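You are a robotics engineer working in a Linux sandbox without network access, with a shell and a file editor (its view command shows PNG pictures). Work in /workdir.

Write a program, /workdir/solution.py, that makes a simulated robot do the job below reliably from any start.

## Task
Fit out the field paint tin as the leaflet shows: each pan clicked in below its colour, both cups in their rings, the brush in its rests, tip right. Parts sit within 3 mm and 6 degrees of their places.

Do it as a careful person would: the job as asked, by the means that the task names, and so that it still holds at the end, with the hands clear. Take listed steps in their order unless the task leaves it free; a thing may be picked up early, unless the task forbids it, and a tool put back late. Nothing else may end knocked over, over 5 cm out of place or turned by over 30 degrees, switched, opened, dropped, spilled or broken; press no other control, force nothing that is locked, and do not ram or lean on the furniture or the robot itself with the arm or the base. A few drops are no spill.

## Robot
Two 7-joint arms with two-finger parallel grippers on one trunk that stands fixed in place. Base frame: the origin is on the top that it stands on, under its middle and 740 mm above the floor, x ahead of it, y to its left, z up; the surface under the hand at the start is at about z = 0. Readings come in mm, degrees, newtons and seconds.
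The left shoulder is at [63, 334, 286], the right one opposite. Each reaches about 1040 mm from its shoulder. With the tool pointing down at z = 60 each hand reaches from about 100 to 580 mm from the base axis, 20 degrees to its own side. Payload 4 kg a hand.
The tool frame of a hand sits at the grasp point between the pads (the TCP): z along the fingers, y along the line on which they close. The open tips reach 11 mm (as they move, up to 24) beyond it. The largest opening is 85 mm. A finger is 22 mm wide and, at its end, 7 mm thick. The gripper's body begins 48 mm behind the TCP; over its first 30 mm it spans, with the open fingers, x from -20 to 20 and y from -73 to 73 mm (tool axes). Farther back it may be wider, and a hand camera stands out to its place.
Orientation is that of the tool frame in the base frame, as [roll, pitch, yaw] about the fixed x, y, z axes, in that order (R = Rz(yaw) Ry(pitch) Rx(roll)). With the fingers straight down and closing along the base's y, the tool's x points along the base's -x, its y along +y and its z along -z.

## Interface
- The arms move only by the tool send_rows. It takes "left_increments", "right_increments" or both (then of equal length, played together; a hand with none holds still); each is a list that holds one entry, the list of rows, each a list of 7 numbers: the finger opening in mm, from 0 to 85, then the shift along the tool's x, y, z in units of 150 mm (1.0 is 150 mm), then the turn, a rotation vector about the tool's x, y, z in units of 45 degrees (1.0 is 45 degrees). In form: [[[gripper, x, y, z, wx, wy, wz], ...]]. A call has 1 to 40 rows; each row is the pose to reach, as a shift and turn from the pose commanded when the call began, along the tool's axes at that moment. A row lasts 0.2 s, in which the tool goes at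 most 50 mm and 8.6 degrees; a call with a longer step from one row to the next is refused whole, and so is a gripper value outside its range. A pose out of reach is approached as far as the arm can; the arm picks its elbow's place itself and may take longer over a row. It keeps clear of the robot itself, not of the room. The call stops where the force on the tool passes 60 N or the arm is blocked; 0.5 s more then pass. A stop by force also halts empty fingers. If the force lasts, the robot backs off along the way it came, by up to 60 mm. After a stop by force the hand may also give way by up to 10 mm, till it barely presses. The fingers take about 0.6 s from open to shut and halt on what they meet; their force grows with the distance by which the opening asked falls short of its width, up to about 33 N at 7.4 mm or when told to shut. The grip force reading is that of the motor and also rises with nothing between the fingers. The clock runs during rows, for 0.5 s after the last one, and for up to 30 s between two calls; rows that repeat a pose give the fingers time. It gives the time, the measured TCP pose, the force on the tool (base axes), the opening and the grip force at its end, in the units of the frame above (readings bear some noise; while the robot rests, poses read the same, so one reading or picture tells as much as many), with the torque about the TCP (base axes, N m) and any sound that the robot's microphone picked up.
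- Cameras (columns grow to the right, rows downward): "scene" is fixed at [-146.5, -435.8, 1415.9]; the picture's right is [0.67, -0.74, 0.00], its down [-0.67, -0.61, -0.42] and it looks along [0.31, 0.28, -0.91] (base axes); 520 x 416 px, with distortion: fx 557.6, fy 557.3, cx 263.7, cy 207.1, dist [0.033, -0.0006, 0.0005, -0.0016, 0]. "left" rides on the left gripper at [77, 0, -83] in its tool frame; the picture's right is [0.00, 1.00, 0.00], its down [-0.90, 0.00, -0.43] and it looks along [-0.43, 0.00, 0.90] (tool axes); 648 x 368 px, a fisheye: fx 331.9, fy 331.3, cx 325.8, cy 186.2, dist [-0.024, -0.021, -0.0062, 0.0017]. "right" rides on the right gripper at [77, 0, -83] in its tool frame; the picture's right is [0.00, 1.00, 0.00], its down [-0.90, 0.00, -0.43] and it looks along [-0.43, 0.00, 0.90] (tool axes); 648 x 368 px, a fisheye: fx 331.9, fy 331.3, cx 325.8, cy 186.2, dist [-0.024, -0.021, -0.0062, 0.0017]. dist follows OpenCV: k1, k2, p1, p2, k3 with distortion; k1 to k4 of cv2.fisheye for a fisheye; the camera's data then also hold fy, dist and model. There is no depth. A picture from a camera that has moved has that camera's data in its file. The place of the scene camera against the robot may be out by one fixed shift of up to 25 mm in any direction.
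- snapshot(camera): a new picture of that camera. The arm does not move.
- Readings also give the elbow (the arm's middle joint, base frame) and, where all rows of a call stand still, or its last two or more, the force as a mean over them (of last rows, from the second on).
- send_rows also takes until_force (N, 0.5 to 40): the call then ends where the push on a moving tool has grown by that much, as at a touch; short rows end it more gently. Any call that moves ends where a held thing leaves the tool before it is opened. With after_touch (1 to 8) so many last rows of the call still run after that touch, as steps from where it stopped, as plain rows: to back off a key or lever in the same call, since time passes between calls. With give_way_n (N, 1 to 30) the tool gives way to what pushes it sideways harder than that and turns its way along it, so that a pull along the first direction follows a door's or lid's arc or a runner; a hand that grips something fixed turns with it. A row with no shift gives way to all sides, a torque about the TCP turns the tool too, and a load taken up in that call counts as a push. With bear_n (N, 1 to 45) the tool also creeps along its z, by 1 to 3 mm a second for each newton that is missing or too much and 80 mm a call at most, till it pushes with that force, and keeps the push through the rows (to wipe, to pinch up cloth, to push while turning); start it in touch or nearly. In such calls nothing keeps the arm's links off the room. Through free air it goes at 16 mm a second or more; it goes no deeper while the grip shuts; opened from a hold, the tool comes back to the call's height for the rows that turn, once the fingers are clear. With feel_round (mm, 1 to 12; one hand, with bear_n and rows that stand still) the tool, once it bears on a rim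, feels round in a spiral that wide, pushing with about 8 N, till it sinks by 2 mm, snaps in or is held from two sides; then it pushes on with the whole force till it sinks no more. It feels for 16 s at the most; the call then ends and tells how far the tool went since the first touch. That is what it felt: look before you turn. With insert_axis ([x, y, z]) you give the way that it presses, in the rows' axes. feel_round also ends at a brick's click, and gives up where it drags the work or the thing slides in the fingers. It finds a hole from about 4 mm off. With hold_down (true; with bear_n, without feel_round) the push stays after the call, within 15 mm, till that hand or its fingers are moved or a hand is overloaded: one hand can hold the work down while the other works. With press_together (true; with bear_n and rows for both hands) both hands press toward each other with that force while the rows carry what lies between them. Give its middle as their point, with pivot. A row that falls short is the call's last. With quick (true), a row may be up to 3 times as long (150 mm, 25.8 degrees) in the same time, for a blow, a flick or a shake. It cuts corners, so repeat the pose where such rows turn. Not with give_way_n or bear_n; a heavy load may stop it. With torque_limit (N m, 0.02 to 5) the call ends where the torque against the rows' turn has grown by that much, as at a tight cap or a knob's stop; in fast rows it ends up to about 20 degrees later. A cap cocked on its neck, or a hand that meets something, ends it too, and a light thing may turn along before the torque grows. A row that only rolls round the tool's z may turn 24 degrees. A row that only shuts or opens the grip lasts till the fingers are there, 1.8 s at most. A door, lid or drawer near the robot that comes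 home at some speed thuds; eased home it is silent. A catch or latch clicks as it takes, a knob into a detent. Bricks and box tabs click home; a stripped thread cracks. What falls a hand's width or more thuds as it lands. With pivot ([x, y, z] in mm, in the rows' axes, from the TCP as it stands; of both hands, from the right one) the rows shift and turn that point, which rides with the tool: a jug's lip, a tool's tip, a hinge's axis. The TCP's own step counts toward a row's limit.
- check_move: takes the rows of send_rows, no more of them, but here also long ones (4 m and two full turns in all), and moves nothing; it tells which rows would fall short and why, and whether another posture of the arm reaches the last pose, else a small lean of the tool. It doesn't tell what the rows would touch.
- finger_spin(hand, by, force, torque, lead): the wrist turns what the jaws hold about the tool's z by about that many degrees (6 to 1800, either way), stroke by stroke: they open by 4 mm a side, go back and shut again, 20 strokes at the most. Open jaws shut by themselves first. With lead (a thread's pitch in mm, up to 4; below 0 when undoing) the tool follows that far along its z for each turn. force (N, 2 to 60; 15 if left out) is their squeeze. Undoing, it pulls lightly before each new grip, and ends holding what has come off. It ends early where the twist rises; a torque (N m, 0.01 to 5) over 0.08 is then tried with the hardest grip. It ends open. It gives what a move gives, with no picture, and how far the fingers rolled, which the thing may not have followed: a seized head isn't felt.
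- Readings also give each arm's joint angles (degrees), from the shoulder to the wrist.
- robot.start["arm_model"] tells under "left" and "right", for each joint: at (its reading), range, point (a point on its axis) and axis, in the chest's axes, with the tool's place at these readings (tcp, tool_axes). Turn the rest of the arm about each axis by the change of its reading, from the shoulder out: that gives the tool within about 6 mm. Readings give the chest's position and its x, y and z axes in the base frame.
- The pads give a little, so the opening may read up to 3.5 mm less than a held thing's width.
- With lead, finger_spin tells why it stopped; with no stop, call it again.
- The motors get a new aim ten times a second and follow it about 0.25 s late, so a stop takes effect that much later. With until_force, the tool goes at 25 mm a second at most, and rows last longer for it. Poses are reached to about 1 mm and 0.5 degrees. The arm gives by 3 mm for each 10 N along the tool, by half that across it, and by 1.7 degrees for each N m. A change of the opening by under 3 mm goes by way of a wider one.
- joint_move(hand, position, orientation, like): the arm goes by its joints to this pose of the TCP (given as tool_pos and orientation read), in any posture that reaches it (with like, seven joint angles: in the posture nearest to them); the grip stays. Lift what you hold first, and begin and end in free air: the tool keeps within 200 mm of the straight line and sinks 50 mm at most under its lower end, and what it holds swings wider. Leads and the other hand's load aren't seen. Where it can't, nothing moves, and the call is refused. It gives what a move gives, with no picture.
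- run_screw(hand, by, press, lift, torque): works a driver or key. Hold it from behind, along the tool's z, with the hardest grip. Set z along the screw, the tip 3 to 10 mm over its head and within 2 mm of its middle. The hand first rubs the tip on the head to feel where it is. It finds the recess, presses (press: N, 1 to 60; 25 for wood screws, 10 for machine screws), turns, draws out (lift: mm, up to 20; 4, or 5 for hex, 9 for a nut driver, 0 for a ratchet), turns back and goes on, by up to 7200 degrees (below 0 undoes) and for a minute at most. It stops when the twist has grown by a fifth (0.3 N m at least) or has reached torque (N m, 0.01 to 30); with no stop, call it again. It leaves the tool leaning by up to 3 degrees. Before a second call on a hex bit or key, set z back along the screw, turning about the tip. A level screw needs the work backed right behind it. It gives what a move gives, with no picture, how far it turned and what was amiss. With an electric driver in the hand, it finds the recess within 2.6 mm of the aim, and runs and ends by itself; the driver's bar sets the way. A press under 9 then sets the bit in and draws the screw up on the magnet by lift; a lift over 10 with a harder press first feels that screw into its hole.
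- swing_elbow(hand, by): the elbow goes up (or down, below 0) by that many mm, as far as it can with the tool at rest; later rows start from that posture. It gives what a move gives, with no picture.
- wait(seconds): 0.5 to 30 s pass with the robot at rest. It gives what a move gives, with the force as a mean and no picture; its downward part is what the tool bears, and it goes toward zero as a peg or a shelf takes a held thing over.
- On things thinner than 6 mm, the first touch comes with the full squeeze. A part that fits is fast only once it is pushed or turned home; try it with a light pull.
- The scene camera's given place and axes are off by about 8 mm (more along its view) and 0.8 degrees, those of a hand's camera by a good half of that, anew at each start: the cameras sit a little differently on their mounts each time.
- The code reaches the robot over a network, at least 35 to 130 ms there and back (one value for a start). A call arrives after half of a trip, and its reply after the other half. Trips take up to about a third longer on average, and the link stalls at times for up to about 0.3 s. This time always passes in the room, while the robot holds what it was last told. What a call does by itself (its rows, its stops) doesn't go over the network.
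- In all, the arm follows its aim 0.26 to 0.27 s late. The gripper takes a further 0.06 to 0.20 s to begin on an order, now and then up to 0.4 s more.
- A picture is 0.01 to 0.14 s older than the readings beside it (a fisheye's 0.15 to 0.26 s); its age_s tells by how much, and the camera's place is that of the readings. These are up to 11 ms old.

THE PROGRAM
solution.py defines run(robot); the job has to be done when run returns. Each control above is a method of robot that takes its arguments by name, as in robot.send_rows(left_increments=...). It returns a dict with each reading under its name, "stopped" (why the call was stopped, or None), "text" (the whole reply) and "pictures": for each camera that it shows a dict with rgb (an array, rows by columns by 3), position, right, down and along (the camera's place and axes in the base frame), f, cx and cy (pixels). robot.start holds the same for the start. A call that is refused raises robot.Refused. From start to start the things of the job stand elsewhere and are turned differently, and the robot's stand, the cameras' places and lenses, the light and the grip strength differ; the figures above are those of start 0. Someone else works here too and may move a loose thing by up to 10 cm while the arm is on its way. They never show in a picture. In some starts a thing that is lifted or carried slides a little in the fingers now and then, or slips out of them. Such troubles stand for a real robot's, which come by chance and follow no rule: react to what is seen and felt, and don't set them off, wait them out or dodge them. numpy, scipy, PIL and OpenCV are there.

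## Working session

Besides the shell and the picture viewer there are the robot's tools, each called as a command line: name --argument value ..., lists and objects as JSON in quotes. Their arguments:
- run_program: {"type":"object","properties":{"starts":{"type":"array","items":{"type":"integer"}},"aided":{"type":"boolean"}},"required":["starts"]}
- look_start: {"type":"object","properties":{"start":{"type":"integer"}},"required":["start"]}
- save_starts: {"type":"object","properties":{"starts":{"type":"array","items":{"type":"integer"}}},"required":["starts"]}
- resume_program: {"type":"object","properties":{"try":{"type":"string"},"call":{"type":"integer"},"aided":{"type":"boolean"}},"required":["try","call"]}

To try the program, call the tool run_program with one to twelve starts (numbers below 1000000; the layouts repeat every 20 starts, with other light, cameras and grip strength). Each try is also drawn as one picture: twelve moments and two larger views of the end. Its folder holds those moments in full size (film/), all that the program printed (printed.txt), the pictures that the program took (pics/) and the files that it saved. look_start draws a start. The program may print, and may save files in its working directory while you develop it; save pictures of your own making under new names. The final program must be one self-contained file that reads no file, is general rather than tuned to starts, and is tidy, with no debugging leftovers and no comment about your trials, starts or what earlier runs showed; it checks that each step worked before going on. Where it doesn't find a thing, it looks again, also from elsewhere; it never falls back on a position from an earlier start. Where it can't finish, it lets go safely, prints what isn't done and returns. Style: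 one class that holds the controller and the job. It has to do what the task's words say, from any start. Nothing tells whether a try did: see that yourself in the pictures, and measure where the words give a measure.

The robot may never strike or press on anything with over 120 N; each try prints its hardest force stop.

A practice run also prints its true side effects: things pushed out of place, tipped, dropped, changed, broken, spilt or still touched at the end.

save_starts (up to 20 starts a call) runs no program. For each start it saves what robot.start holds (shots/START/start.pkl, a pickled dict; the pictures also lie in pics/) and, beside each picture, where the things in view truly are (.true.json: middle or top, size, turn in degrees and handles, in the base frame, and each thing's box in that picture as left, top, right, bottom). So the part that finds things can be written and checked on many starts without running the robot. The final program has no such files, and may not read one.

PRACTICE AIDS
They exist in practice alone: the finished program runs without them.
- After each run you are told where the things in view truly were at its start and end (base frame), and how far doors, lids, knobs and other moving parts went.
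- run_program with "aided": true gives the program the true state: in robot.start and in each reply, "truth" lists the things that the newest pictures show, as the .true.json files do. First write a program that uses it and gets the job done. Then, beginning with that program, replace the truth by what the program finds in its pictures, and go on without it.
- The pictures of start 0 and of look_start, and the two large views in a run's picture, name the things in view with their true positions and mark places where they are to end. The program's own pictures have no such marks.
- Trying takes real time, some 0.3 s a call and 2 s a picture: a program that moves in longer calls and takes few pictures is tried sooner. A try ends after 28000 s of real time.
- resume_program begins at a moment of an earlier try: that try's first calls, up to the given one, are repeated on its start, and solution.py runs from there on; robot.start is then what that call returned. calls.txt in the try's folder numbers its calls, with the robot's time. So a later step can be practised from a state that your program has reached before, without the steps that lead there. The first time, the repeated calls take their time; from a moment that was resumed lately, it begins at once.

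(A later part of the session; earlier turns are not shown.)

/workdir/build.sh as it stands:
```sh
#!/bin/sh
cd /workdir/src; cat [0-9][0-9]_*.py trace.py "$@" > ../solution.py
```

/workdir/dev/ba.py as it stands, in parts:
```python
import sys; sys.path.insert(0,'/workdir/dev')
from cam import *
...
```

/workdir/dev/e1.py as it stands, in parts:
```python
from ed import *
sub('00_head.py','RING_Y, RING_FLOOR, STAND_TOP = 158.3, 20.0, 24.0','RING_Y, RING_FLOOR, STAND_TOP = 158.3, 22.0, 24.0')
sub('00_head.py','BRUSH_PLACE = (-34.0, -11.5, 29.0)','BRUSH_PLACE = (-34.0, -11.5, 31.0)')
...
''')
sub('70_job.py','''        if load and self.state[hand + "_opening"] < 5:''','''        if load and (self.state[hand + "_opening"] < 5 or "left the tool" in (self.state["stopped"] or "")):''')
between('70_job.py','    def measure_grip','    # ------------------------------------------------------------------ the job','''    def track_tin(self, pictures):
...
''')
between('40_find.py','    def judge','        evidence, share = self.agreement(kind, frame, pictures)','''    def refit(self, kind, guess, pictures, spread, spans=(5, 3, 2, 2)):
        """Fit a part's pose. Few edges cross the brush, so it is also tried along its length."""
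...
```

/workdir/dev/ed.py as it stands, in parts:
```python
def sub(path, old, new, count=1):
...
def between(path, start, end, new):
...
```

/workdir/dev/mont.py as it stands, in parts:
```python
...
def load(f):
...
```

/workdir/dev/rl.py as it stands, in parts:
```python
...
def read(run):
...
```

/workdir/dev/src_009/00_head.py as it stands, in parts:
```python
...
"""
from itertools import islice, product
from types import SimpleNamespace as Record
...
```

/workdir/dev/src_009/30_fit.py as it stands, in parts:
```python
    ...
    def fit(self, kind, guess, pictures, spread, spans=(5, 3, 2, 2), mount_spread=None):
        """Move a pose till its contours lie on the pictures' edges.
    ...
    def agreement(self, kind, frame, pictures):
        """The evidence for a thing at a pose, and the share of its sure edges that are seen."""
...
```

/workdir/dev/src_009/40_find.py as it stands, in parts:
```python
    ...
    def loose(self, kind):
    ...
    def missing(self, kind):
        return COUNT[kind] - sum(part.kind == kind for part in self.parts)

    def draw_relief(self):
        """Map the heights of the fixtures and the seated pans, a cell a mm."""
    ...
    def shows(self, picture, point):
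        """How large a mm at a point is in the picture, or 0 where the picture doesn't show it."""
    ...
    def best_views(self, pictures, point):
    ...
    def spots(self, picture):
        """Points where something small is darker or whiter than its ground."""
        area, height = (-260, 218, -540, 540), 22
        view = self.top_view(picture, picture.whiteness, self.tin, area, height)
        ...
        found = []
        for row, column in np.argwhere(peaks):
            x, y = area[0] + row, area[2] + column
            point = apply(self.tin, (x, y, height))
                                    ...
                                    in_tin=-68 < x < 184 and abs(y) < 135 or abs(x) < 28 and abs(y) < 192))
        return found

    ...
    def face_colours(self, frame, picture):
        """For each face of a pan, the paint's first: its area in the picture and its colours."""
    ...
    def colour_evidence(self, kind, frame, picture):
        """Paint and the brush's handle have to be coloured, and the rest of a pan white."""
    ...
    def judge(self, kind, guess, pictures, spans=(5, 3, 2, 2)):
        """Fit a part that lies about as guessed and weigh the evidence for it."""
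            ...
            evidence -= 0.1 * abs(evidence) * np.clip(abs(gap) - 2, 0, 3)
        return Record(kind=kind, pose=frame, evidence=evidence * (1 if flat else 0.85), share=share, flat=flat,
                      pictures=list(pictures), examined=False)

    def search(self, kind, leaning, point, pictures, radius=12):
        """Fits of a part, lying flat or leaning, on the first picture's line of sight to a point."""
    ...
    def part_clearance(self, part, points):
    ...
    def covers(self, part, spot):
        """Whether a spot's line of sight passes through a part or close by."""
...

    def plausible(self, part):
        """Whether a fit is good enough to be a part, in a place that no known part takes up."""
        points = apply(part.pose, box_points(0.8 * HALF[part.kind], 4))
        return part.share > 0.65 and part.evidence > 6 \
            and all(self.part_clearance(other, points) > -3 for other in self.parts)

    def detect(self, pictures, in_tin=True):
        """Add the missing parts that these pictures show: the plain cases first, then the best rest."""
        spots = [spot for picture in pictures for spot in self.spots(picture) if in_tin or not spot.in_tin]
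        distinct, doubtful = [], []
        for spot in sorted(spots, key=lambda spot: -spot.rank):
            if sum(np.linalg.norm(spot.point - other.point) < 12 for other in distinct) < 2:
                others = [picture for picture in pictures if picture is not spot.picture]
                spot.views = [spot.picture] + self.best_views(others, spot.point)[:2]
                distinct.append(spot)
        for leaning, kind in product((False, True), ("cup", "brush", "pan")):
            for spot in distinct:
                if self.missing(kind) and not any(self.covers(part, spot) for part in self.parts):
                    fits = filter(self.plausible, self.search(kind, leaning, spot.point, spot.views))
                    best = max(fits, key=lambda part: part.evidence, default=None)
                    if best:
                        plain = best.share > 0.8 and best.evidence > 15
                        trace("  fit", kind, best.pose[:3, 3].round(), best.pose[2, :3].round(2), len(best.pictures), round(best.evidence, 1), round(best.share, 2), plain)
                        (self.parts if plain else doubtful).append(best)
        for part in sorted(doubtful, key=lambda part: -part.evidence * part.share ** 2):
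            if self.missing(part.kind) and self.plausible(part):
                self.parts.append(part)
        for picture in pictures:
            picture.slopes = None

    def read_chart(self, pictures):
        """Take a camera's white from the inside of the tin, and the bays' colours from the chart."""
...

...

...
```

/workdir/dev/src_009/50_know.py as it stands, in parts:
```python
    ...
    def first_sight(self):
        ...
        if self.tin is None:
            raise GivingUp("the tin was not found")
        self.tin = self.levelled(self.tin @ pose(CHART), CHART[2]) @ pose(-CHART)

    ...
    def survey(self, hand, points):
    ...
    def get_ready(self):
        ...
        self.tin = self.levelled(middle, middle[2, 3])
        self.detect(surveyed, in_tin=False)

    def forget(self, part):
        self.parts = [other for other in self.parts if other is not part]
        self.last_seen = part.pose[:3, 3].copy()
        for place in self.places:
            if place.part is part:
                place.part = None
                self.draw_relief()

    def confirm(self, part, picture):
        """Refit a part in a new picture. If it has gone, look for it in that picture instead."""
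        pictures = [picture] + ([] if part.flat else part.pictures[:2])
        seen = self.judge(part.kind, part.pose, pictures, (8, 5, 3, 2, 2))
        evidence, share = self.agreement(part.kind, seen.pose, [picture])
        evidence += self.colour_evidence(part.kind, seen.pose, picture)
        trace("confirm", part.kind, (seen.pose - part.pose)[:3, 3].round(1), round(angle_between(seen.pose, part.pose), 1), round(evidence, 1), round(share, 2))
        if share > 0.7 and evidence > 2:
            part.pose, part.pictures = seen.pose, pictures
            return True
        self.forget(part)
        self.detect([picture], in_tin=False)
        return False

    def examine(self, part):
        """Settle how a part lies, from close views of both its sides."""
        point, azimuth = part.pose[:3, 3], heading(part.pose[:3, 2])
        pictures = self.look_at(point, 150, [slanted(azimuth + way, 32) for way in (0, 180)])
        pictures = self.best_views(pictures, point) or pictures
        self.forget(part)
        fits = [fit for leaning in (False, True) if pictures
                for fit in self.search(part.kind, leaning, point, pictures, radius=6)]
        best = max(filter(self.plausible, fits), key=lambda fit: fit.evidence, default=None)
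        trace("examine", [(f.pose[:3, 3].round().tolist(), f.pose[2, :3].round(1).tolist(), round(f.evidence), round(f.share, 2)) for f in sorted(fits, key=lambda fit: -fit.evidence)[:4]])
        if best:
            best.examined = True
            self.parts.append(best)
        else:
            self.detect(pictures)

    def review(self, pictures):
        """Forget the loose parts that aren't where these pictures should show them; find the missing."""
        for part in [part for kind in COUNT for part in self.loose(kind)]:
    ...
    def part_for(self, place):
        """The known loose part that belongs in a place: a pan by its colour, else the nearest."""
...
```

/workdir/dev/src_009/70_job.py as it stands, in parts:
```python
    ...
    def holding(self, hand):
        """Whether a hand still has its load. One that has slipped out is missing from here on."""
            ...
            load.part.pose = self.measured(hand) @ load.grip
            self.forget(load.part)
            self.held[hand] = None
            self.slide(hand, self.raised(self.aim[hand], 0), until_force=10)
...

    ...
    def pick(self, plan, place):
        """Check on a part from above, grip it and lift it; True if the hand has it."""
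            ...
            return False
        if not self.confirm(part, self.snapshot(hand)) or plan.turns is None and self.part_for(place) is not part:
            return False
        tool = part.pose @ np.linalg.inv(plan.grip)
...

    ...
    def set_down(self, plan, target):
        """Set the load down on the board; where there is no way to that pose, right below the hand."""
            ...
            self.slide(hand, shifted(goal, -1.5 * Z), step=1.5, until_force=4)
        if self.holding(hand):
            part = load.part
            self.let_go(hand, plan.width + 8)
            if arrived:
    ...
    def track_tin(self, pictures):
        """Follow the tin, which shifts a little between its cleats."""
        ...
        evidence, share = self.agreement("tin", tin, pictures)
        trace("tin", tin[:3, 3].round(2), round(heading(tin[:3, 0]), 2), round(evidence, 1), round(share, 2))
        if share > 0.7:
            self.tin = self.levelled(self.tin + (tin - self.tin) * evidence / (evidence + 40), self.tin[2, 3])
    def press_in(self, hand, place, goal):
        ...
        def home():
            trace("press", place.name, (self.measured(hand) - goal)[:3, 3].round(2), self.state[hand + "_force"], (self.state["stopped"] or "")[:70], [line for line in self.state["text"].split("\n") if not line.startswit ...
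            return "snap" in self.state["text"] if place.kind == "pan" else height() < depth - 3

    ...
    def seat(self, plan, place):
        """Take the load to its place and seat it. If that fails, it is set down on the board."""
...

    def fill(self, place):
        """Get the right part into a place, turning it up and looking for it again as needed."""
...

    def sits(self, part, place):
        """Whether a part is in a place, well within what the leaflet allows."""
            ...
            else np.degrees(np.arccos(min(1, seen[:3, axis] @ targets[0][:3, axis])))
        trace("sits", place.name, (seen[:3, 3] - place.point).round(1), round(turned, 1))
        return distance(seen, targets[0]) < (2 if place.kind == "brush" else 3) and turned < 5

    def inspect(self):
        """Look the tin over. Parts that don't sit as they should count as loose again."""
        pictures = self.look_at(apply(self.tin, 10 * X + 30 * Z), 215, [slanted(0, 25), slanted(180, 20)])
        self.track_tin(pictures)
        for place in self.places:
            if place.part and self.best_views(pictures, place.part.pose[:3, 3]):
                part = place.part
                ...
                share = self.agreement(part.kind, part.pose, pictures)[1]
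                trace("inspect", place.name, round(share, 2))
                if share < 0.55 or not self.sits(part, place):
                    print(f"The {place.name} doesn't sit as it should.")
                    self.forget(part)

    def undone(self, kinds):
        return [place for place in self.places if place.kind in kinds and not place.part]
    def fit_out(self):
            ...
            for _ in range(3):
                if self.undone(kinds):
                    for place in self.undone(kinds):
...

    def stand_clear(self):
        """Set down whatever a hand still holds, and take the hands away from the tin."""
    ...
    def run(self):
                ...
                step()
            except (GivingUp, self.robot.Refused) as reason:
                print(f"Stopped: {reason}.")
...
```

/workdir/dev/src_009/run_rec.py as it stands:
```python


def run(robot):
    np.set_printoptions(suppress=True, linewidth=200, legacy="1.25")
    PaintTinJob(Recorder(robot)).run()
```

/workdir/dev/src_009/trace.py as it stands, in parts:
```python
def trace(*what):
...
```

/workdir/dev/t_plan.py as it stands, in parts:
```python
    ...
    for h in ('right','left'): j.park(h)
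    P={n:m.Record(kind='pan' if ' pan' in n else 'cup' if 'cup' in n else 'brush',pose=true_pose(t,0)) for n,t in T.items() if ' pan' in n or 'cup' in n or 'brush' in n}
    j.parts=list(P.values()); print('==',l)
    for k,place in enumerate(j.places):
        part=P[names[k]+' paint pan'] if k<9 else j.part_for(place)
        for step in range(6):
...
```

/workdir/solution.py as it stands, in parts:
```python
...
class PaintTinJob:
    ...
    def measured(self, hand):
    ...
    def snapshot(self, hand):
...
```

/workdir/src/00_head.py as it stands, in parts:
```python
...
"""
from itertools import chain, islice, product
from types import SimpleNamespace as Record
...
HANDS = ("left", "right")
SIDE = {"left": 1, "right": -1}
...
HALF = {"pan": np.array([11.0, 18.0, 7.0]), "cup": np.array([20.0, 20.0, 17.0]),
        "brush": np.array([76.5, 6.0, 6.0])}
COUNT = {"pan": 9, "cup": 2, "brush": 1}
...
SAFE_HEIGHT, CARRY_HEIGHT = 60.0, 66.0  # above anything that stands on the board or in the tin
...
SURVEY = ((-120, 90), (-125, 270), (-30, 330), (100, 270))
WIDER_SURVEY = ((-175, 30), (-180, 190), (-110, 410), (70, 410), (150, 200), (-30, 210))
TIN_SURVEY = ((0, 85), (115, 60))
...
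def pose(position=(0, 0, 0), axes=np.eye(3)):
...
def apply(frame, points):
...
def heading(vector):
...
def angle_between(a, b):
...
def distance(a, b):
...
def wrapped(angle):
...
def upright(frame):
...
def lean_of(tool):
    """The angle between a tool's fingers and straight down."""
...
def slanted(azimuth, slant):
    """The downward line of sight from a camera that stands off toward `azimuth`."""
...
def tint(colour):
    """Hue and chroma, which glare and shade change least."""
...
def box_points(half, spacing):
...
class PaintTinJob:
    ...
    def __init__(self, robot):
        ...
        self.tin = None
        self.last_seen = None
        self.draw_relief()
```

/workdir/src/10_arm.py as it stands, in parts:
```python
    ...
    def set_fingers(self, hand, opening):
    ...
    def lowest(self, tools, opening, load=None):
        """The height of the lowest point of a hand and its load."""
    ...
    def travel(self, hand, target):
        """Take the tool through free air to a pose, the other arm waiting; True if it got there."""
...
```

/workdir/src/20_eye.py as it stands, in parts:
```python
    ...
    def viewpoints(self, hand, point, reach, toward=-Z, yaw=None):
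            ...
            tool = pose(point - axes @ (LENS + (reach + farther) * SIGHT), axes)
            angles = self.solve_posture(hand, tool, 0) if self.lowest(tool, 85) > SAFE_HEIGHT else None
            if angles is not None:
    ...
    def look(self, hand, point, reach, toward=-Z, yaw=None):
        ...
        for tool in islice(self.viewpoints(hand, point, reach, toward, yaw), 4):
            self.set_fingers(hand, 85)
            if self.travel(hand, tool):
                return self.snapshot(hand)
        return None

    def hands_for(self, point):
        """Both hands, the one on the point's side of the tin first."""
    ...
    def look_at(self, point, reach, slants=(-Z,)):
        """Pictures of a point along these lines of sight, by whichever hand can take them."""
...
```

```bash
cd /workdir/dev; cat > /tmp/e.py <<'EOF'
import sys; sys.path.insert(0,'/workdir/dev')
from ed import *
sub('20_eye.py','self.lowest(tool, 85) > SAFE_HEIGHT','self.lowest(tool, 0) > SAFE_HEIGHT')
sub('20_eye.py','''            self.set_fingers(hand, 85)
            if self.travel(hand, tool):
                return''','''            if self.travel(hand, tool):
                self.set_fingers(hand, 85)
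                return''')
# ---- find
sub('40_find.py','''        return COUNT[kind] - sum(part.kind == kind for part in self.parts)
''','''        return COUNT[kind] - sum(part.kind == kind and part.certain for part in self.parts)

    def in_tin(self, point):
        """Whether a point lies over the tin, its lid or its rings, where much looks like a part."""
        x, y, _ = apply(np.linalg.inv(self.tin), point)
        return -68 < x < 184 and abs(y) < 135 or abs(x) < 28 and abs(y) < 192
''')
between('40_find.py','''            x, y = area[0] + row, area[2] + column''','''        return found''','''            point = apply(self.tin, (area[0] + row, area[2] + column, height))
            size = self.shows(picture, point)
            if size > 0.7:
                found.append(Record(picture=picture, point=point, rank=size * min(contrast[row, column], 0.3)))
''')
sub('40_find.py','''        return Record(kind=kind, pose=frame, evidence=evidence * (1 if flat else 0.85), share=share, flat=flat,
                      pictures=list(pictures), examined=False)''','''        evidence *= 1 if flat else 0.85
        return Record(kind=kind, pose=frame, evidence=evidence, share=share, flat=flat, pictures=list(pictures),
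                      certain=share > 0.8 and evidence > 15, examined=False, misfits=[])''')
between('40_find.py','    def plausible','    def read_chart','''    def plausible(self, part):
        """Whether a fit is good enough to be a part, in a place that no known part takes up."""
        points = apply(part.pose, box_points(0.8 * HALF[part.kind], 4))
        share, evidence = (0.7, 20) if self.in_tin(part.pose[:3, 3]) else (0.65, 6)
        return part.share > share and part.evidence > evidence \\
            and all(self.part_clearance(other, points) > -3 for other in self.parts)

    def detect(self, pictures, in_tin=False):
        """Add the missing parts that these pictures show: the certain ones first, then the doubtful."""
        spots = [spot for picture in pictures for spot in self.spots(picture) if in_tin or not self.in_tin(spot.point)]
        distinct, doubtful = [], []
        for spot in sorted(spots, key=lambda spot: -spot.rank):
            if sum(np.linalg.norm(spot.point - other.point) < 12 for other in distinct) < 2:
                others = [picture for picture in pictures if picture is not spot.picture]
                spot.views = [spot.picture] + self.best_views(others, spot.point)[:2]
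                distinct.append(spot)
        for leaning, kind in product((False, True), ("cup", "brush", "pan")):
            for spot in distinct:
                if self.missing(kind) > 0 and not any(self.covers(part, spot) for part in self.parts):
                    fits = filter(self.plausible, self.search(kind, leaning, spot.point, spot.views))
                    best = max(fits, key=lambda part: part.evidence, default=None)
                    if best:
                        trace("  fit", kind, best.pose[:3, 3].round(), best.pose[2, :3].round(1), len(best.pictures), round(best.evidence), round(best.share, 2))
                        (self.parts if best.certain else doubtful).append(best)
        for part in sorted(doubtful, key=lambda part: -part.evidence * part.share ** 2):
            if self.missing(part.kind) > 0 and self.plausible(part):
                self.parts.append(part)
        for picture in pictures:
            picture.slopes = None

''')
# ---- know
sub('50_know.py','raise GivingUp','raise RuntimeError',2)
sub('70_job.py','except (GivingUp,','except (RuntimeError,')
sub('50_know.py','self.detect(surveyed, in_tin=False)','self.detect(surveyed)')
between('50_know.py','    def forget',None,'''    def forget(self, part):
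        self.parts = [other for other in self.parts if other is not part]
        for place in self.places:
            if place.part is part:
                place.part = None
                self.draw_relief()

    def lose(self, part):
        """Forget a part, and note where to look for it first."""
        self.forget(part)
        self.last_seen[part.kind] = part.pose[:3, 3].copy()

    def confirm(self, part, picture):
        """Refit a part in a new picture. If it has gone, look for it in that picture instead."""
        pictures = [picture] + ([] if part.flat and part.kind != "brush" else part.pictures[:2])
        seen = self.judge(part.kind, part.pose, pictures, (8, 5, 3, 2, 2))
        evidence, share = self.agreement(part.kind, seen.pose, [picture])
        evidence += self.colour_evidence(part.kind, seen.pose, picture)
        trace("  confirm", (seen.pose - part.pose)[:3, 3].round(1), round(angle_between(seen.pose, part.pose), 1), round(evidence), round(share, 2))
        if share > 0.55 and evidence > 2:
            part.pose, part.pictures = seen.pose, pictures
            return True
        self.lose(part)
        self.detect([picture])
        return False

    def review(self, pictures, in_tin=False):
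        """Forget the loose parts that aren't where these pictures should show them; find the missing."""
        for part in [part for kind in COUNT for part in self.loose(kind)]:
            views = [view for view in pictures if self.shows(view, part.pose[:3, 3]) > 1.1]
            if views and (not part.certain or self.judge(part.kind, part.pose, views).share < 0.45):
                trace("  gone", part.kind, part.pose[:3, 3].round())
                self.forget(part)
        self.detect(pictures, in_tin)

    def look_round(self, point):
        """Close views of a point from three sides."""
        return self.look_at(point, 175, [slanted(azimuth, 28) for azimuth in (0, 120, 240)])

    def examine(self, part):
        """Settle whether a part is there and how it lies."""
        point = part.pose[:3, 3]
        pictures = self.best_views(self.look_round(point), point)
        if not pictures:
            part.examined = True
            return
        self.forget(part)
        fits = [fit for leaning in (False, True) for fit in self.search(part.kind, leaning, point, pictures, 10)]
        best = max(filter(self.plausible, fits), key=lambda fit: fit.evidence, default=None)
        trace("examine", part.kind, point.round(), [(f.pose[:3, 3].round().tolist(), f.pose[2, :3].round(1).tolist(), round(f.evidence), round(f.share, 2)) for f in sorted(fits, key=lambda fit: -fit.evidence)[:2]])
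        if best:
            self.parts.append(best)
        else:
            self.review(pictures, in_tin=True)
        for other in self.parts:
            if distance(other.pose, part.pose) < 20:
                other.certain = other.examined = True

    def hunt(self, place):
        """Look all over for a missing part, on its place's side first, pausing after each region."""
        hands = self.hands_for(self.last_seen.get(place.kind, apply(self.tin, place.point)))
        for hand in hands:
            yield self.review(self.survey(hand, SURVEY))
        for (x, y), hand in product(TIN_SURVEY, hands):
            yield self.review(self.look_round(apply(self.tin, (x, SIDE[hand] * y, 30))), in_tin=True)
        for hand in hands:
            yield self.review(self.survey(hand, WIDER_SURVEY))

    def paint_costs(self, part, bays):
        """How unlike a pan's paint is to each bay's swatch, or None where no picture shows the paint."""
        area, colours = max((self.face_colours(part.pose, picture)[0] for picture in part.pictures),
                            key=lambda face: face[0], default=(0, None))
        if area < 100:
            return None
        hue, chroma = tint(np.median(colours, 0))
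        hues, chromas = np.array([bay.swatch for bay in bays]).T
        costs = (wrapped(hue - hues) / 6) ** 2 + np.array([8 * part.misfits.count(bay.name) for bay in bays])
        return costs + (np.log(chroma / chromas / 0.87) / 0.25) ** 2 * (part.pose[2, 2] > 0.6)

    def candidates(self, place):
        """The known loose parts that may belong in a place, the likeliest first.

        Pans that face up are matched to the empty bays by colour; any of the others may be the one.
        """
        parts, empty = self.loose(place.kind), self.undone([place.kind])
        if place.kind != "pan":
            return sorted(parts, key=lambda part: np.linalg.norm(part.pose[:3, 3] - apply(self.tin, place.point))
                          + 1000 * (not part.certain))
        column, readable, unknown = [bay.name for bay in empty].index(place.name), [], []
        for part in parts:
            costs = self.paint_costs(part, empty)
            if costs is not None and part.pose[2, 2] > 0.6:
                readable.append((np.minimum(costs, costs.min() + 12), part))
            else:
                unknown.append(((30 if costs is None else min(costs[column], 60)) + 100 * (not part.certain), part))
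        table = np.reshape([costs for costs, _ in readable], (-1, len(empty)))
        matched = [readable[row][1] for row, bay in zip(*linear_sum_assignment(table))
                   if bay == column and table[row, bay] < table[row].min() + 11.9]
        return matched + [part for _, part in sorted(unknown, key=lambda entry: entry[0])]
''')
sub('00_head.py','self.last_seen = None','self.last_seen = {}')
EOF
python /tmp/e.py
```

```text
(no output)
```

```bash
cd /workdir/dev; cat > /tmp/e.py <<'EOF'
import sys; sys.path.insert(0,'/workdir/dev')
from ed import *
between('50_know.py','    def hunt(','        for hand in hands:','''    def hunt(self):
        """Look all over for the missing parts, pausing after each region."""
        hands = HANDS if self.working == "left" else HANDS[::-1]
''')
sub('00_head.py','import chain, islice, product','import islice, product')
sub('70_job.py','''            self.forget(load.part)
''','''            self.lose(load.part)
''')
sub('70_job.py','''        if not self.confirm(part, self.snapshot(hand)) or plan.turns is None and self.part_for(place) is not part:
''','''        if not self.confirm(part, self.snapshot(hand)) or all(part is not other for other in self.candidates(place)):
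''')
sub('70_job.py','''        self.forget(part)
        self.review([self.snapshot(hand)])
''','''        self.lose(part)
''')
sub('70_job.py','''        if self.holding(hand):
            plan.turns, plan.stance''','''        if self.holding(hand):
            load.part.misfits.append(place.name)
            plan.turns, plan.stance''')
between('70_job.py','    def fill(','    def sits(','''    def advance(self, part, place, failed):
        """Take a part one step toward a place; False if there is no way to."""
        known = part.examined or part.certain and part.flat and upright(part.pose)
        plan = self.plan(part, place, failed) if known else None
        if plan is None:
            if part.examined:
                trace("no plan", place.name, part.pose.round(2))
                return False
            self.examine(part)
            return True
        trace("plan", place.name, self.state["time_s"], plan.hand, plan.turns, part.pose[:3, 3].round(), part.pose[2, :3].round(1), "lean", round(lean_of(plan.tool)), "cost", round(plan.rank), *([plan.target[:3, 3].round(), plan.target[2, :3].round(1)] if plan.turns is not None else []))
        if not self.pick(plan, place):
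            failed.append(plan)
        elif plan.turns is None:
            self.seat(plan, place)
        else:
            self.set_down(plan, plan.target)
        return True

    def fill(self, place):
        """Get the right part into a place, turning it up and looking for it again as needed."""
        failed, stuck, hunt = [], [], self.hunt()
        place.tries += 1
        for _ in range(30):
            point = self.last_seen.pop(place.kind, None)
            if point is not None and self.missing(place.kind) > 0:
                self.review(self.look_round(np.append(point[:2], 25)), in_tin=True)
            parts = [part for part in self.candidates(place) if all(part is not other for other in stuck)]
            if parts and not self.advance(parts[0], place, failed):
                stuck.append(parts[0])
            if place.part or not parts and (stuck and self.missing(place.kind) < 1 or next(hunt, True)):
                return

''')
between('70_job.py','''        trace("sits"''','    def inspect','''        error = (seen[:3, 3] - place.point) * (1, 1, 0.6)  # pictures tell heights less well
        return np.linalg.norm(error) < (2 if place.kind == "brush" else 2.8) and turned < 5

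''')
sub('70_job.py','''                trace("inspect", place.name, round(share, 2))
''','''                report.append((place.name, round(share, 2), (apply(np.linalg.inv(self.tin), part.pose[:3, 3]) - place.point).round(1).tolist()))  # trace
''')
sub('70_job.py','''        self.track_tin(pictures)
        for place''','''        self.track_tin(pictures)
        report = []  # trace
        for place''')
sub('70_job.py','''                    print(f"The {place.name} doesn't sit as it should.")
                    self.forget(part)
''','''                    print(f"The {place.name} doesn't sit as it should.")
                    self.lose(part)
        trace("inspect", min(report, key=lambda r: r[1], default=None), max(report, key=lambda r: np.abs(r[2]).max(), default=None), report[-1:])
''')
between('70_job.py','''                if self.undone(kinds):''','    def stand_clear','''                places = [place for place in self.undone(kinds) if place.tries < 4]
                for place in places:
                    self.fill(place)
                if places:
                    self.inspect()

''')
sub('70_job.py','''        trace("tin", tin[:3, 3].round(2), round(heading(tin[:3, 0]), 2), round(evidence, 1), round(share, 2))
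''','''        if share < 0.9 or distance(tin, self.tin) > 1.5: trace("  tin", tin[:3, 3].round(2), round(heading(tin[:3, 0]), 2), round(evidence, 1), round(share, 2))
''')
between('70_job.py','''            trace("press"''','''            return "snap"''','''            trace("  press", (self.measured(hand) - goal)[:3, 3].round(1), "snap" in self.state["text"])
''')
EOF
python /tmp/e.py; cd ..; cat > src/rec.py <<'EOF'


class Recorder:
    LIMIT = 2200

    def __init__(self, robot):
        self._robot, self.Refused, self.start = robot, robot.Refused, robot.start
        self._n, self._time = 0, 0
        self._file = open('log.pkl', 'wb')
        self._save('start', {}, robot.start)

    def _save(self, name, args, reply):
        import pickle
        if isinstance(reply, dict) and reply.get('pictures'):
            pictures = {k: dict(v, rgb=cv2.imencode('.png', v['rgb'])[1]) for k, v in reply['pictures'].items() if name in ('start', 'snapshot')}
            reply = dict(reply, pictures=pictures)
        pickle.dump((name, args, reply), self._file); self._file.flush()

    def note(self, *what):
        self._save('note', what, None)

    def __getattr__(self, name):
        def call(**args):
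            if self._time > self.LIMIT:
                raise RuntimeError('out of practice time')
            try:
                reply = getattr(self._robot, name)(**args)
            except self.Refused as e:
                self._save(name, args, 'REFUSED ' + str(e)); raise
            self._time = reply.get('time_s', self._time)
            self._save(name, args, reply)
            return reply
        return call
EOF
./build.sh rec.py run_rec.py; python -c "import ast;ast.parse(open('solution.py').read())"; grep -n "part_for\|self.hunt\|last_seen" src/[0-9]*.py; grep -h "  fit" runs/007_start107/printed.txt runs/007_start114/printed.txt runs/007_start113/printed.txt runs/007_start119/printed.txt| grep -v " 1\.\]" | head -40; grep "  fit" runs/009_start107/printed.txt | head -20
```

```text
src/00_head.py:259:        self.last_seen = {}
src/50_know.py:61:        self.last_seen[part.kind] = part.pose[:3, 3].copy()
src/70_job.py:178:        failed, stuck, hunt = [], [], self.hunt()
src/70_job.py:181:            point = self.last_seen.pop(place.kind, None)
  fit cup [ 411. -400.   35.] [0. 0. 1.] 1 20.9 0.94 True
  fit cup [383.  51.  35.] [ 0. -0.  1.] 2 34.3 0.98 True
  fit brush [ 299. -355.   30.] [-0.  0.  1.] 2 32.2 0.86 True
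  fit pan [ 331. -430.   25.] [-0. -0.  1.] 2 46.6 0.98 True
  fit pan [ 102. -426.   11.] [-1.  0.  0.] 3 26.1 0.91 True
  fit pan [331. 110.  25.] [-0. -0.  1.] 2 42.1 0.98 True
  fit pan [ 261. -430.   25.] [0. 0. 1.] 2 43.5 0.95 True
  fit pan [220. 233.  25.] [-0. -0.  1.] 3 57.4 0.94 True
  fit pan [341. 180.  25.] [ 0. -0.  1.] 2 39.3 0.97 True
  fit pan [105. 183.  11.] [-1. -0.  0.] 3 20.7 0.93 True
  fit pan [119.  72.  11.] [-1. -0.  0.] 3 20.1 0.92 True
  fit pan [261. 110.  25.] [-0. -0.  1.] 3 44.2 0.86 True
  fit pan [262. -68.  29.] [ 0. -0. -1.] 1 6.2 0.88 False
  fit pan [298. -18.  29.] [ 0. -0. -1.] 2 6.1 0.74 False
  fit pan [ 277. -174.   29.] [ 0.  0. -1.] 2 11.9 0.73 False
  fit pan [ 277. -198.   29.] [ 0.  0. -1.] 1 7.8 0.69 False
  fit pan [ 277. -174.   29.] [ 0.  0. -1.] 2 11.4 0.71 False
  fit pan [ 310. -108.   40.] [-0.92  0.   -0.38] 1 9.5 0.73 False
  fit pan [ 277. -177.   32.] [-0.45  0.01 -0.89] 2 9.4 0.66 False
  fit pan [ 278. -197.   36.] [-0.15  0.03  0.99] 1 11.4 0.89 False
```

```bash
cd /workdir/dev; sed -i 's/else j.part_for(place)/else j.candidates(place)[0]/; s/pose=true_pose(t,0))/pose=true_pose(t,0),certain=True)/' t_plan.py; (timeout 550 python t_plan.py 0 1 2 3 4 5 6 7 8 9 > /tmp/p1.txt 2>&1 &); timeout 550 python t_plan.py 10 11 12 13 14 15 16 17 18 19 > /tmp/p2.txt 2>&1; sleep 5; cat /tmp/p1.txt /tmp/p2.txt
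```

```text
== 10
  pan 2 l None  top 95 c42 0s 211 -390 lean 4 4 w36 -> 321 -52
== 11
  pan 2 r 1  top 99 c59 2s 112 -502 lean 29 29 w36 -> 395 -530
  pan 2 r 0  top 127 c50 1s 395 -547 lean 30 59 w36 -> 395 -530
  pan 2 r None  top 125 c2 1s 395 -530 lean 0 0 w36 -> 271 -102
  pan 7 l 0  top 107 c32 2s 103 13 lean 15 15 w22 -> 155 10
  pan 7 l None  top 95 c5 0s 155 10 lean 0 0 w36 -> 271 -232
== 12
== 13
  pan 2 r 1  top 123 c64 2s 167 -467 lean 30 60 w36 -> 305 -480
  pan 2 r 0  top 127 c47 1s 297 -494 lean 30 59 w36 -> 305 -480
  pan 2 r None  top 95 c-1 0s 305 -480 lean 0 0 w36 -> 321 -52
== 14
  pan 3 l 0  top 110 c37 1s 110 74 lean 4 45 w22 -> 175 50
  pan 3 l None  top 95 c7 0s 175 50 lean 0 0 w36 -> 271 -128
  pan 7 l 1  top 106 c37 1s 114 -28 lean 15 15 w36 -> 155 10
  pan 7 l 0  top 104 c56 1s 166 -9 lean 44 45 w36 -> 155 10
  pan 7 l None  top 95 c2 0s 155 10 lean 0 0 w36 -> 271 -232
== 15
  pan 3 r None  top 125 c29 1s 213 220 lean 0 0 w36 -> 321 -28
== 16
  pan 1 l 0  top 96 c36 8s 185 240 lean 30 29 w22 -> 415 220
  pan 1 l None  top 95 c8 0s 415 220 lean 0 0 w36 -> 271 -26
  pan 3 r None  top 95 c34 0s 101 169 lean 0 0 w36 -> 271 -78
== 17
== 18
  pan 7 l 0  top 95 c45 2s 113 27 lean 29 29 w36 -> 155 10
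  pan 7 l None  top 95 c0 0s 155 10 lean 0 0 w36 -> 271 -232
== 19
  pan 2 r 1  top 103 c53 2s 174 -511 lean 29 60 w36 -> 395 -430
  pan 2 r 0  top 123 c59 1s 395 -408 lean 45 45 w36 -> 395 -430
  pan 2 r None  top 125 c0 0s 395 -430 lean 0 0 w36 -> 271 -2
```

```bash
sleep 20; cat /tmp/p1.txt; ps aux | grep t_plan | head -3
```

```text
== 0
  pan 2 r 0  top 106 c40 2s 151 -399 lean 29 29 w22 -> 445 -480
  pan 2 r None  top 95 c4 0s 445 -480 lean 0 0 w36 -> 321 -52
  pan 3 l 0  top 96 c26 2s 275 274 lean 15 15 w22 -> 305 200
  pan 3 l None  top 95 c7 0s 305 200 lean 0 0 w36 -> 321 -78
== 1
  pan 3 l 0  top 106 c28 2s 248 227 lean 15 15 w22 -> 205 10
  pan 3 l None  top 95 c7 0s 205 10 lean 0 0 w36 -> 321 -128
== 2
  pan 2 l None  top 96 c47 0s 185 -335 lean 9 9 w36 -> 271 -2
  pan 3 l 0  top 96 c35 2s 153 252 lean 29 29 w22 -> 415 270
  pan 3 l None  top 95 c8 0s 415 270 lean 0 0 w36 -> 271 -28
  pan 7 l 1  top 105 c61 2s 115 136 lean 45 44 w36 -> 395 190
  pan 7 l 0  top 124 c59 1s 395 168 lean 44 45 w36 -> 395 190
  pan 7 l None  top 95 c2 0s 395 190 lean 0 0 w36 -> 271 -132
== 3
  pan 3 r None  top 95 c31 0s 191 184 lean 0 0 w36 -> 321 -78
== 4
  pan 7 l 0  top 109 c40 3s 165 104 lean 2 59 w22 -> 205 60
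  pan 7 l None  top 95 c5 0s 205 60 lean 0 0 w36 -> 321 -182
== 5
  pan 2 l None  top 96 c47 0s 240 -398 lean 9 9 w36 -> 321 -2
  pan 3 l 0  top 95 c35 7s 182 230 lean 29 29 w36 -> 305 250
  pan 3 l None  top 95 c0 0s 305 250 lean 0 0 w36 -> 321 -28
== 6
  pan 8 r 0  top 113 c48 1s 262 -568 lean 5 45 w22 -> 365 -530
  pan 8 r None  top 95 c8 0s 365 -530 lean 0 0 w36 -> 321 -258
== 7
  pan 1 l 0  top 95 c22 4s 220 231 lean 15 15 w22 -> 415 220
  pan 1 l None  top 95 c7 0s 415 220 lean 0 0 w36 -> 271 -26
  pan 2 r 1  top 107 c52 2s 103 -428 lean 29 29 w36 -> 395 -480
  pan 2 r 0  top 123 c59 1s 395 -458 lean 44 45 w36 -> 395 -480
  pan 2 r None  top 125 c0 0s 395 -480 lean 0 0 w36 -> 271 -52
  pan 3 r 0  top 167 c83 2s 87 184 lean 29 59 w36 -> 395 -480
  pan 3 r None  top 95 c2 0s 395 -480 lean 0 0 w36 -> 271 -78
  pan 7 l 1  top 95 c34 1s 110 71 lean 0 0 w36 -> 355 140
  pan 7 l 0  top 124 c56 1s 366 121 lean 45 45 w36 -> 375 160
  pan 7 l None  top 95 c2 0s 375 160 lean 0 0 w36 -> 271 -182
== 8
  pan 2 l None  top 96 c59 0s 189 -296 lean 9 9 w36 -> 321 48
  pan 3 l 1  top 97 c40 2s 180 371 lean 29 29 w36 -> 305 320
  pan 3 l 0  top 127 c50 1s 305 337 lean 30 59 w36 -> 305 320
  pan 3 l None  top 95 c5 0s 306 318 lean 4 4 w36 -> 321 22
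  pan 7 r None  top 106 c42 2s 187 230 lean 9 9 w36 -> 321 -82
  pan 8 l None  top 95 c33 0s 251 -308 lean 0 0 w36 -> 321 -108
== 9
  pan 2 r 0  top 95 c28 2s 182 -449 lean 15 15 w22 -> 395 -530
  pan 2 r None  top 125 c8 1s 395 -530 lean 0 0 w36 -> 271 -102
agent     1210  0.0  0.0   4320  2644 ?        S    12:21   0:00 grep t_plan
```

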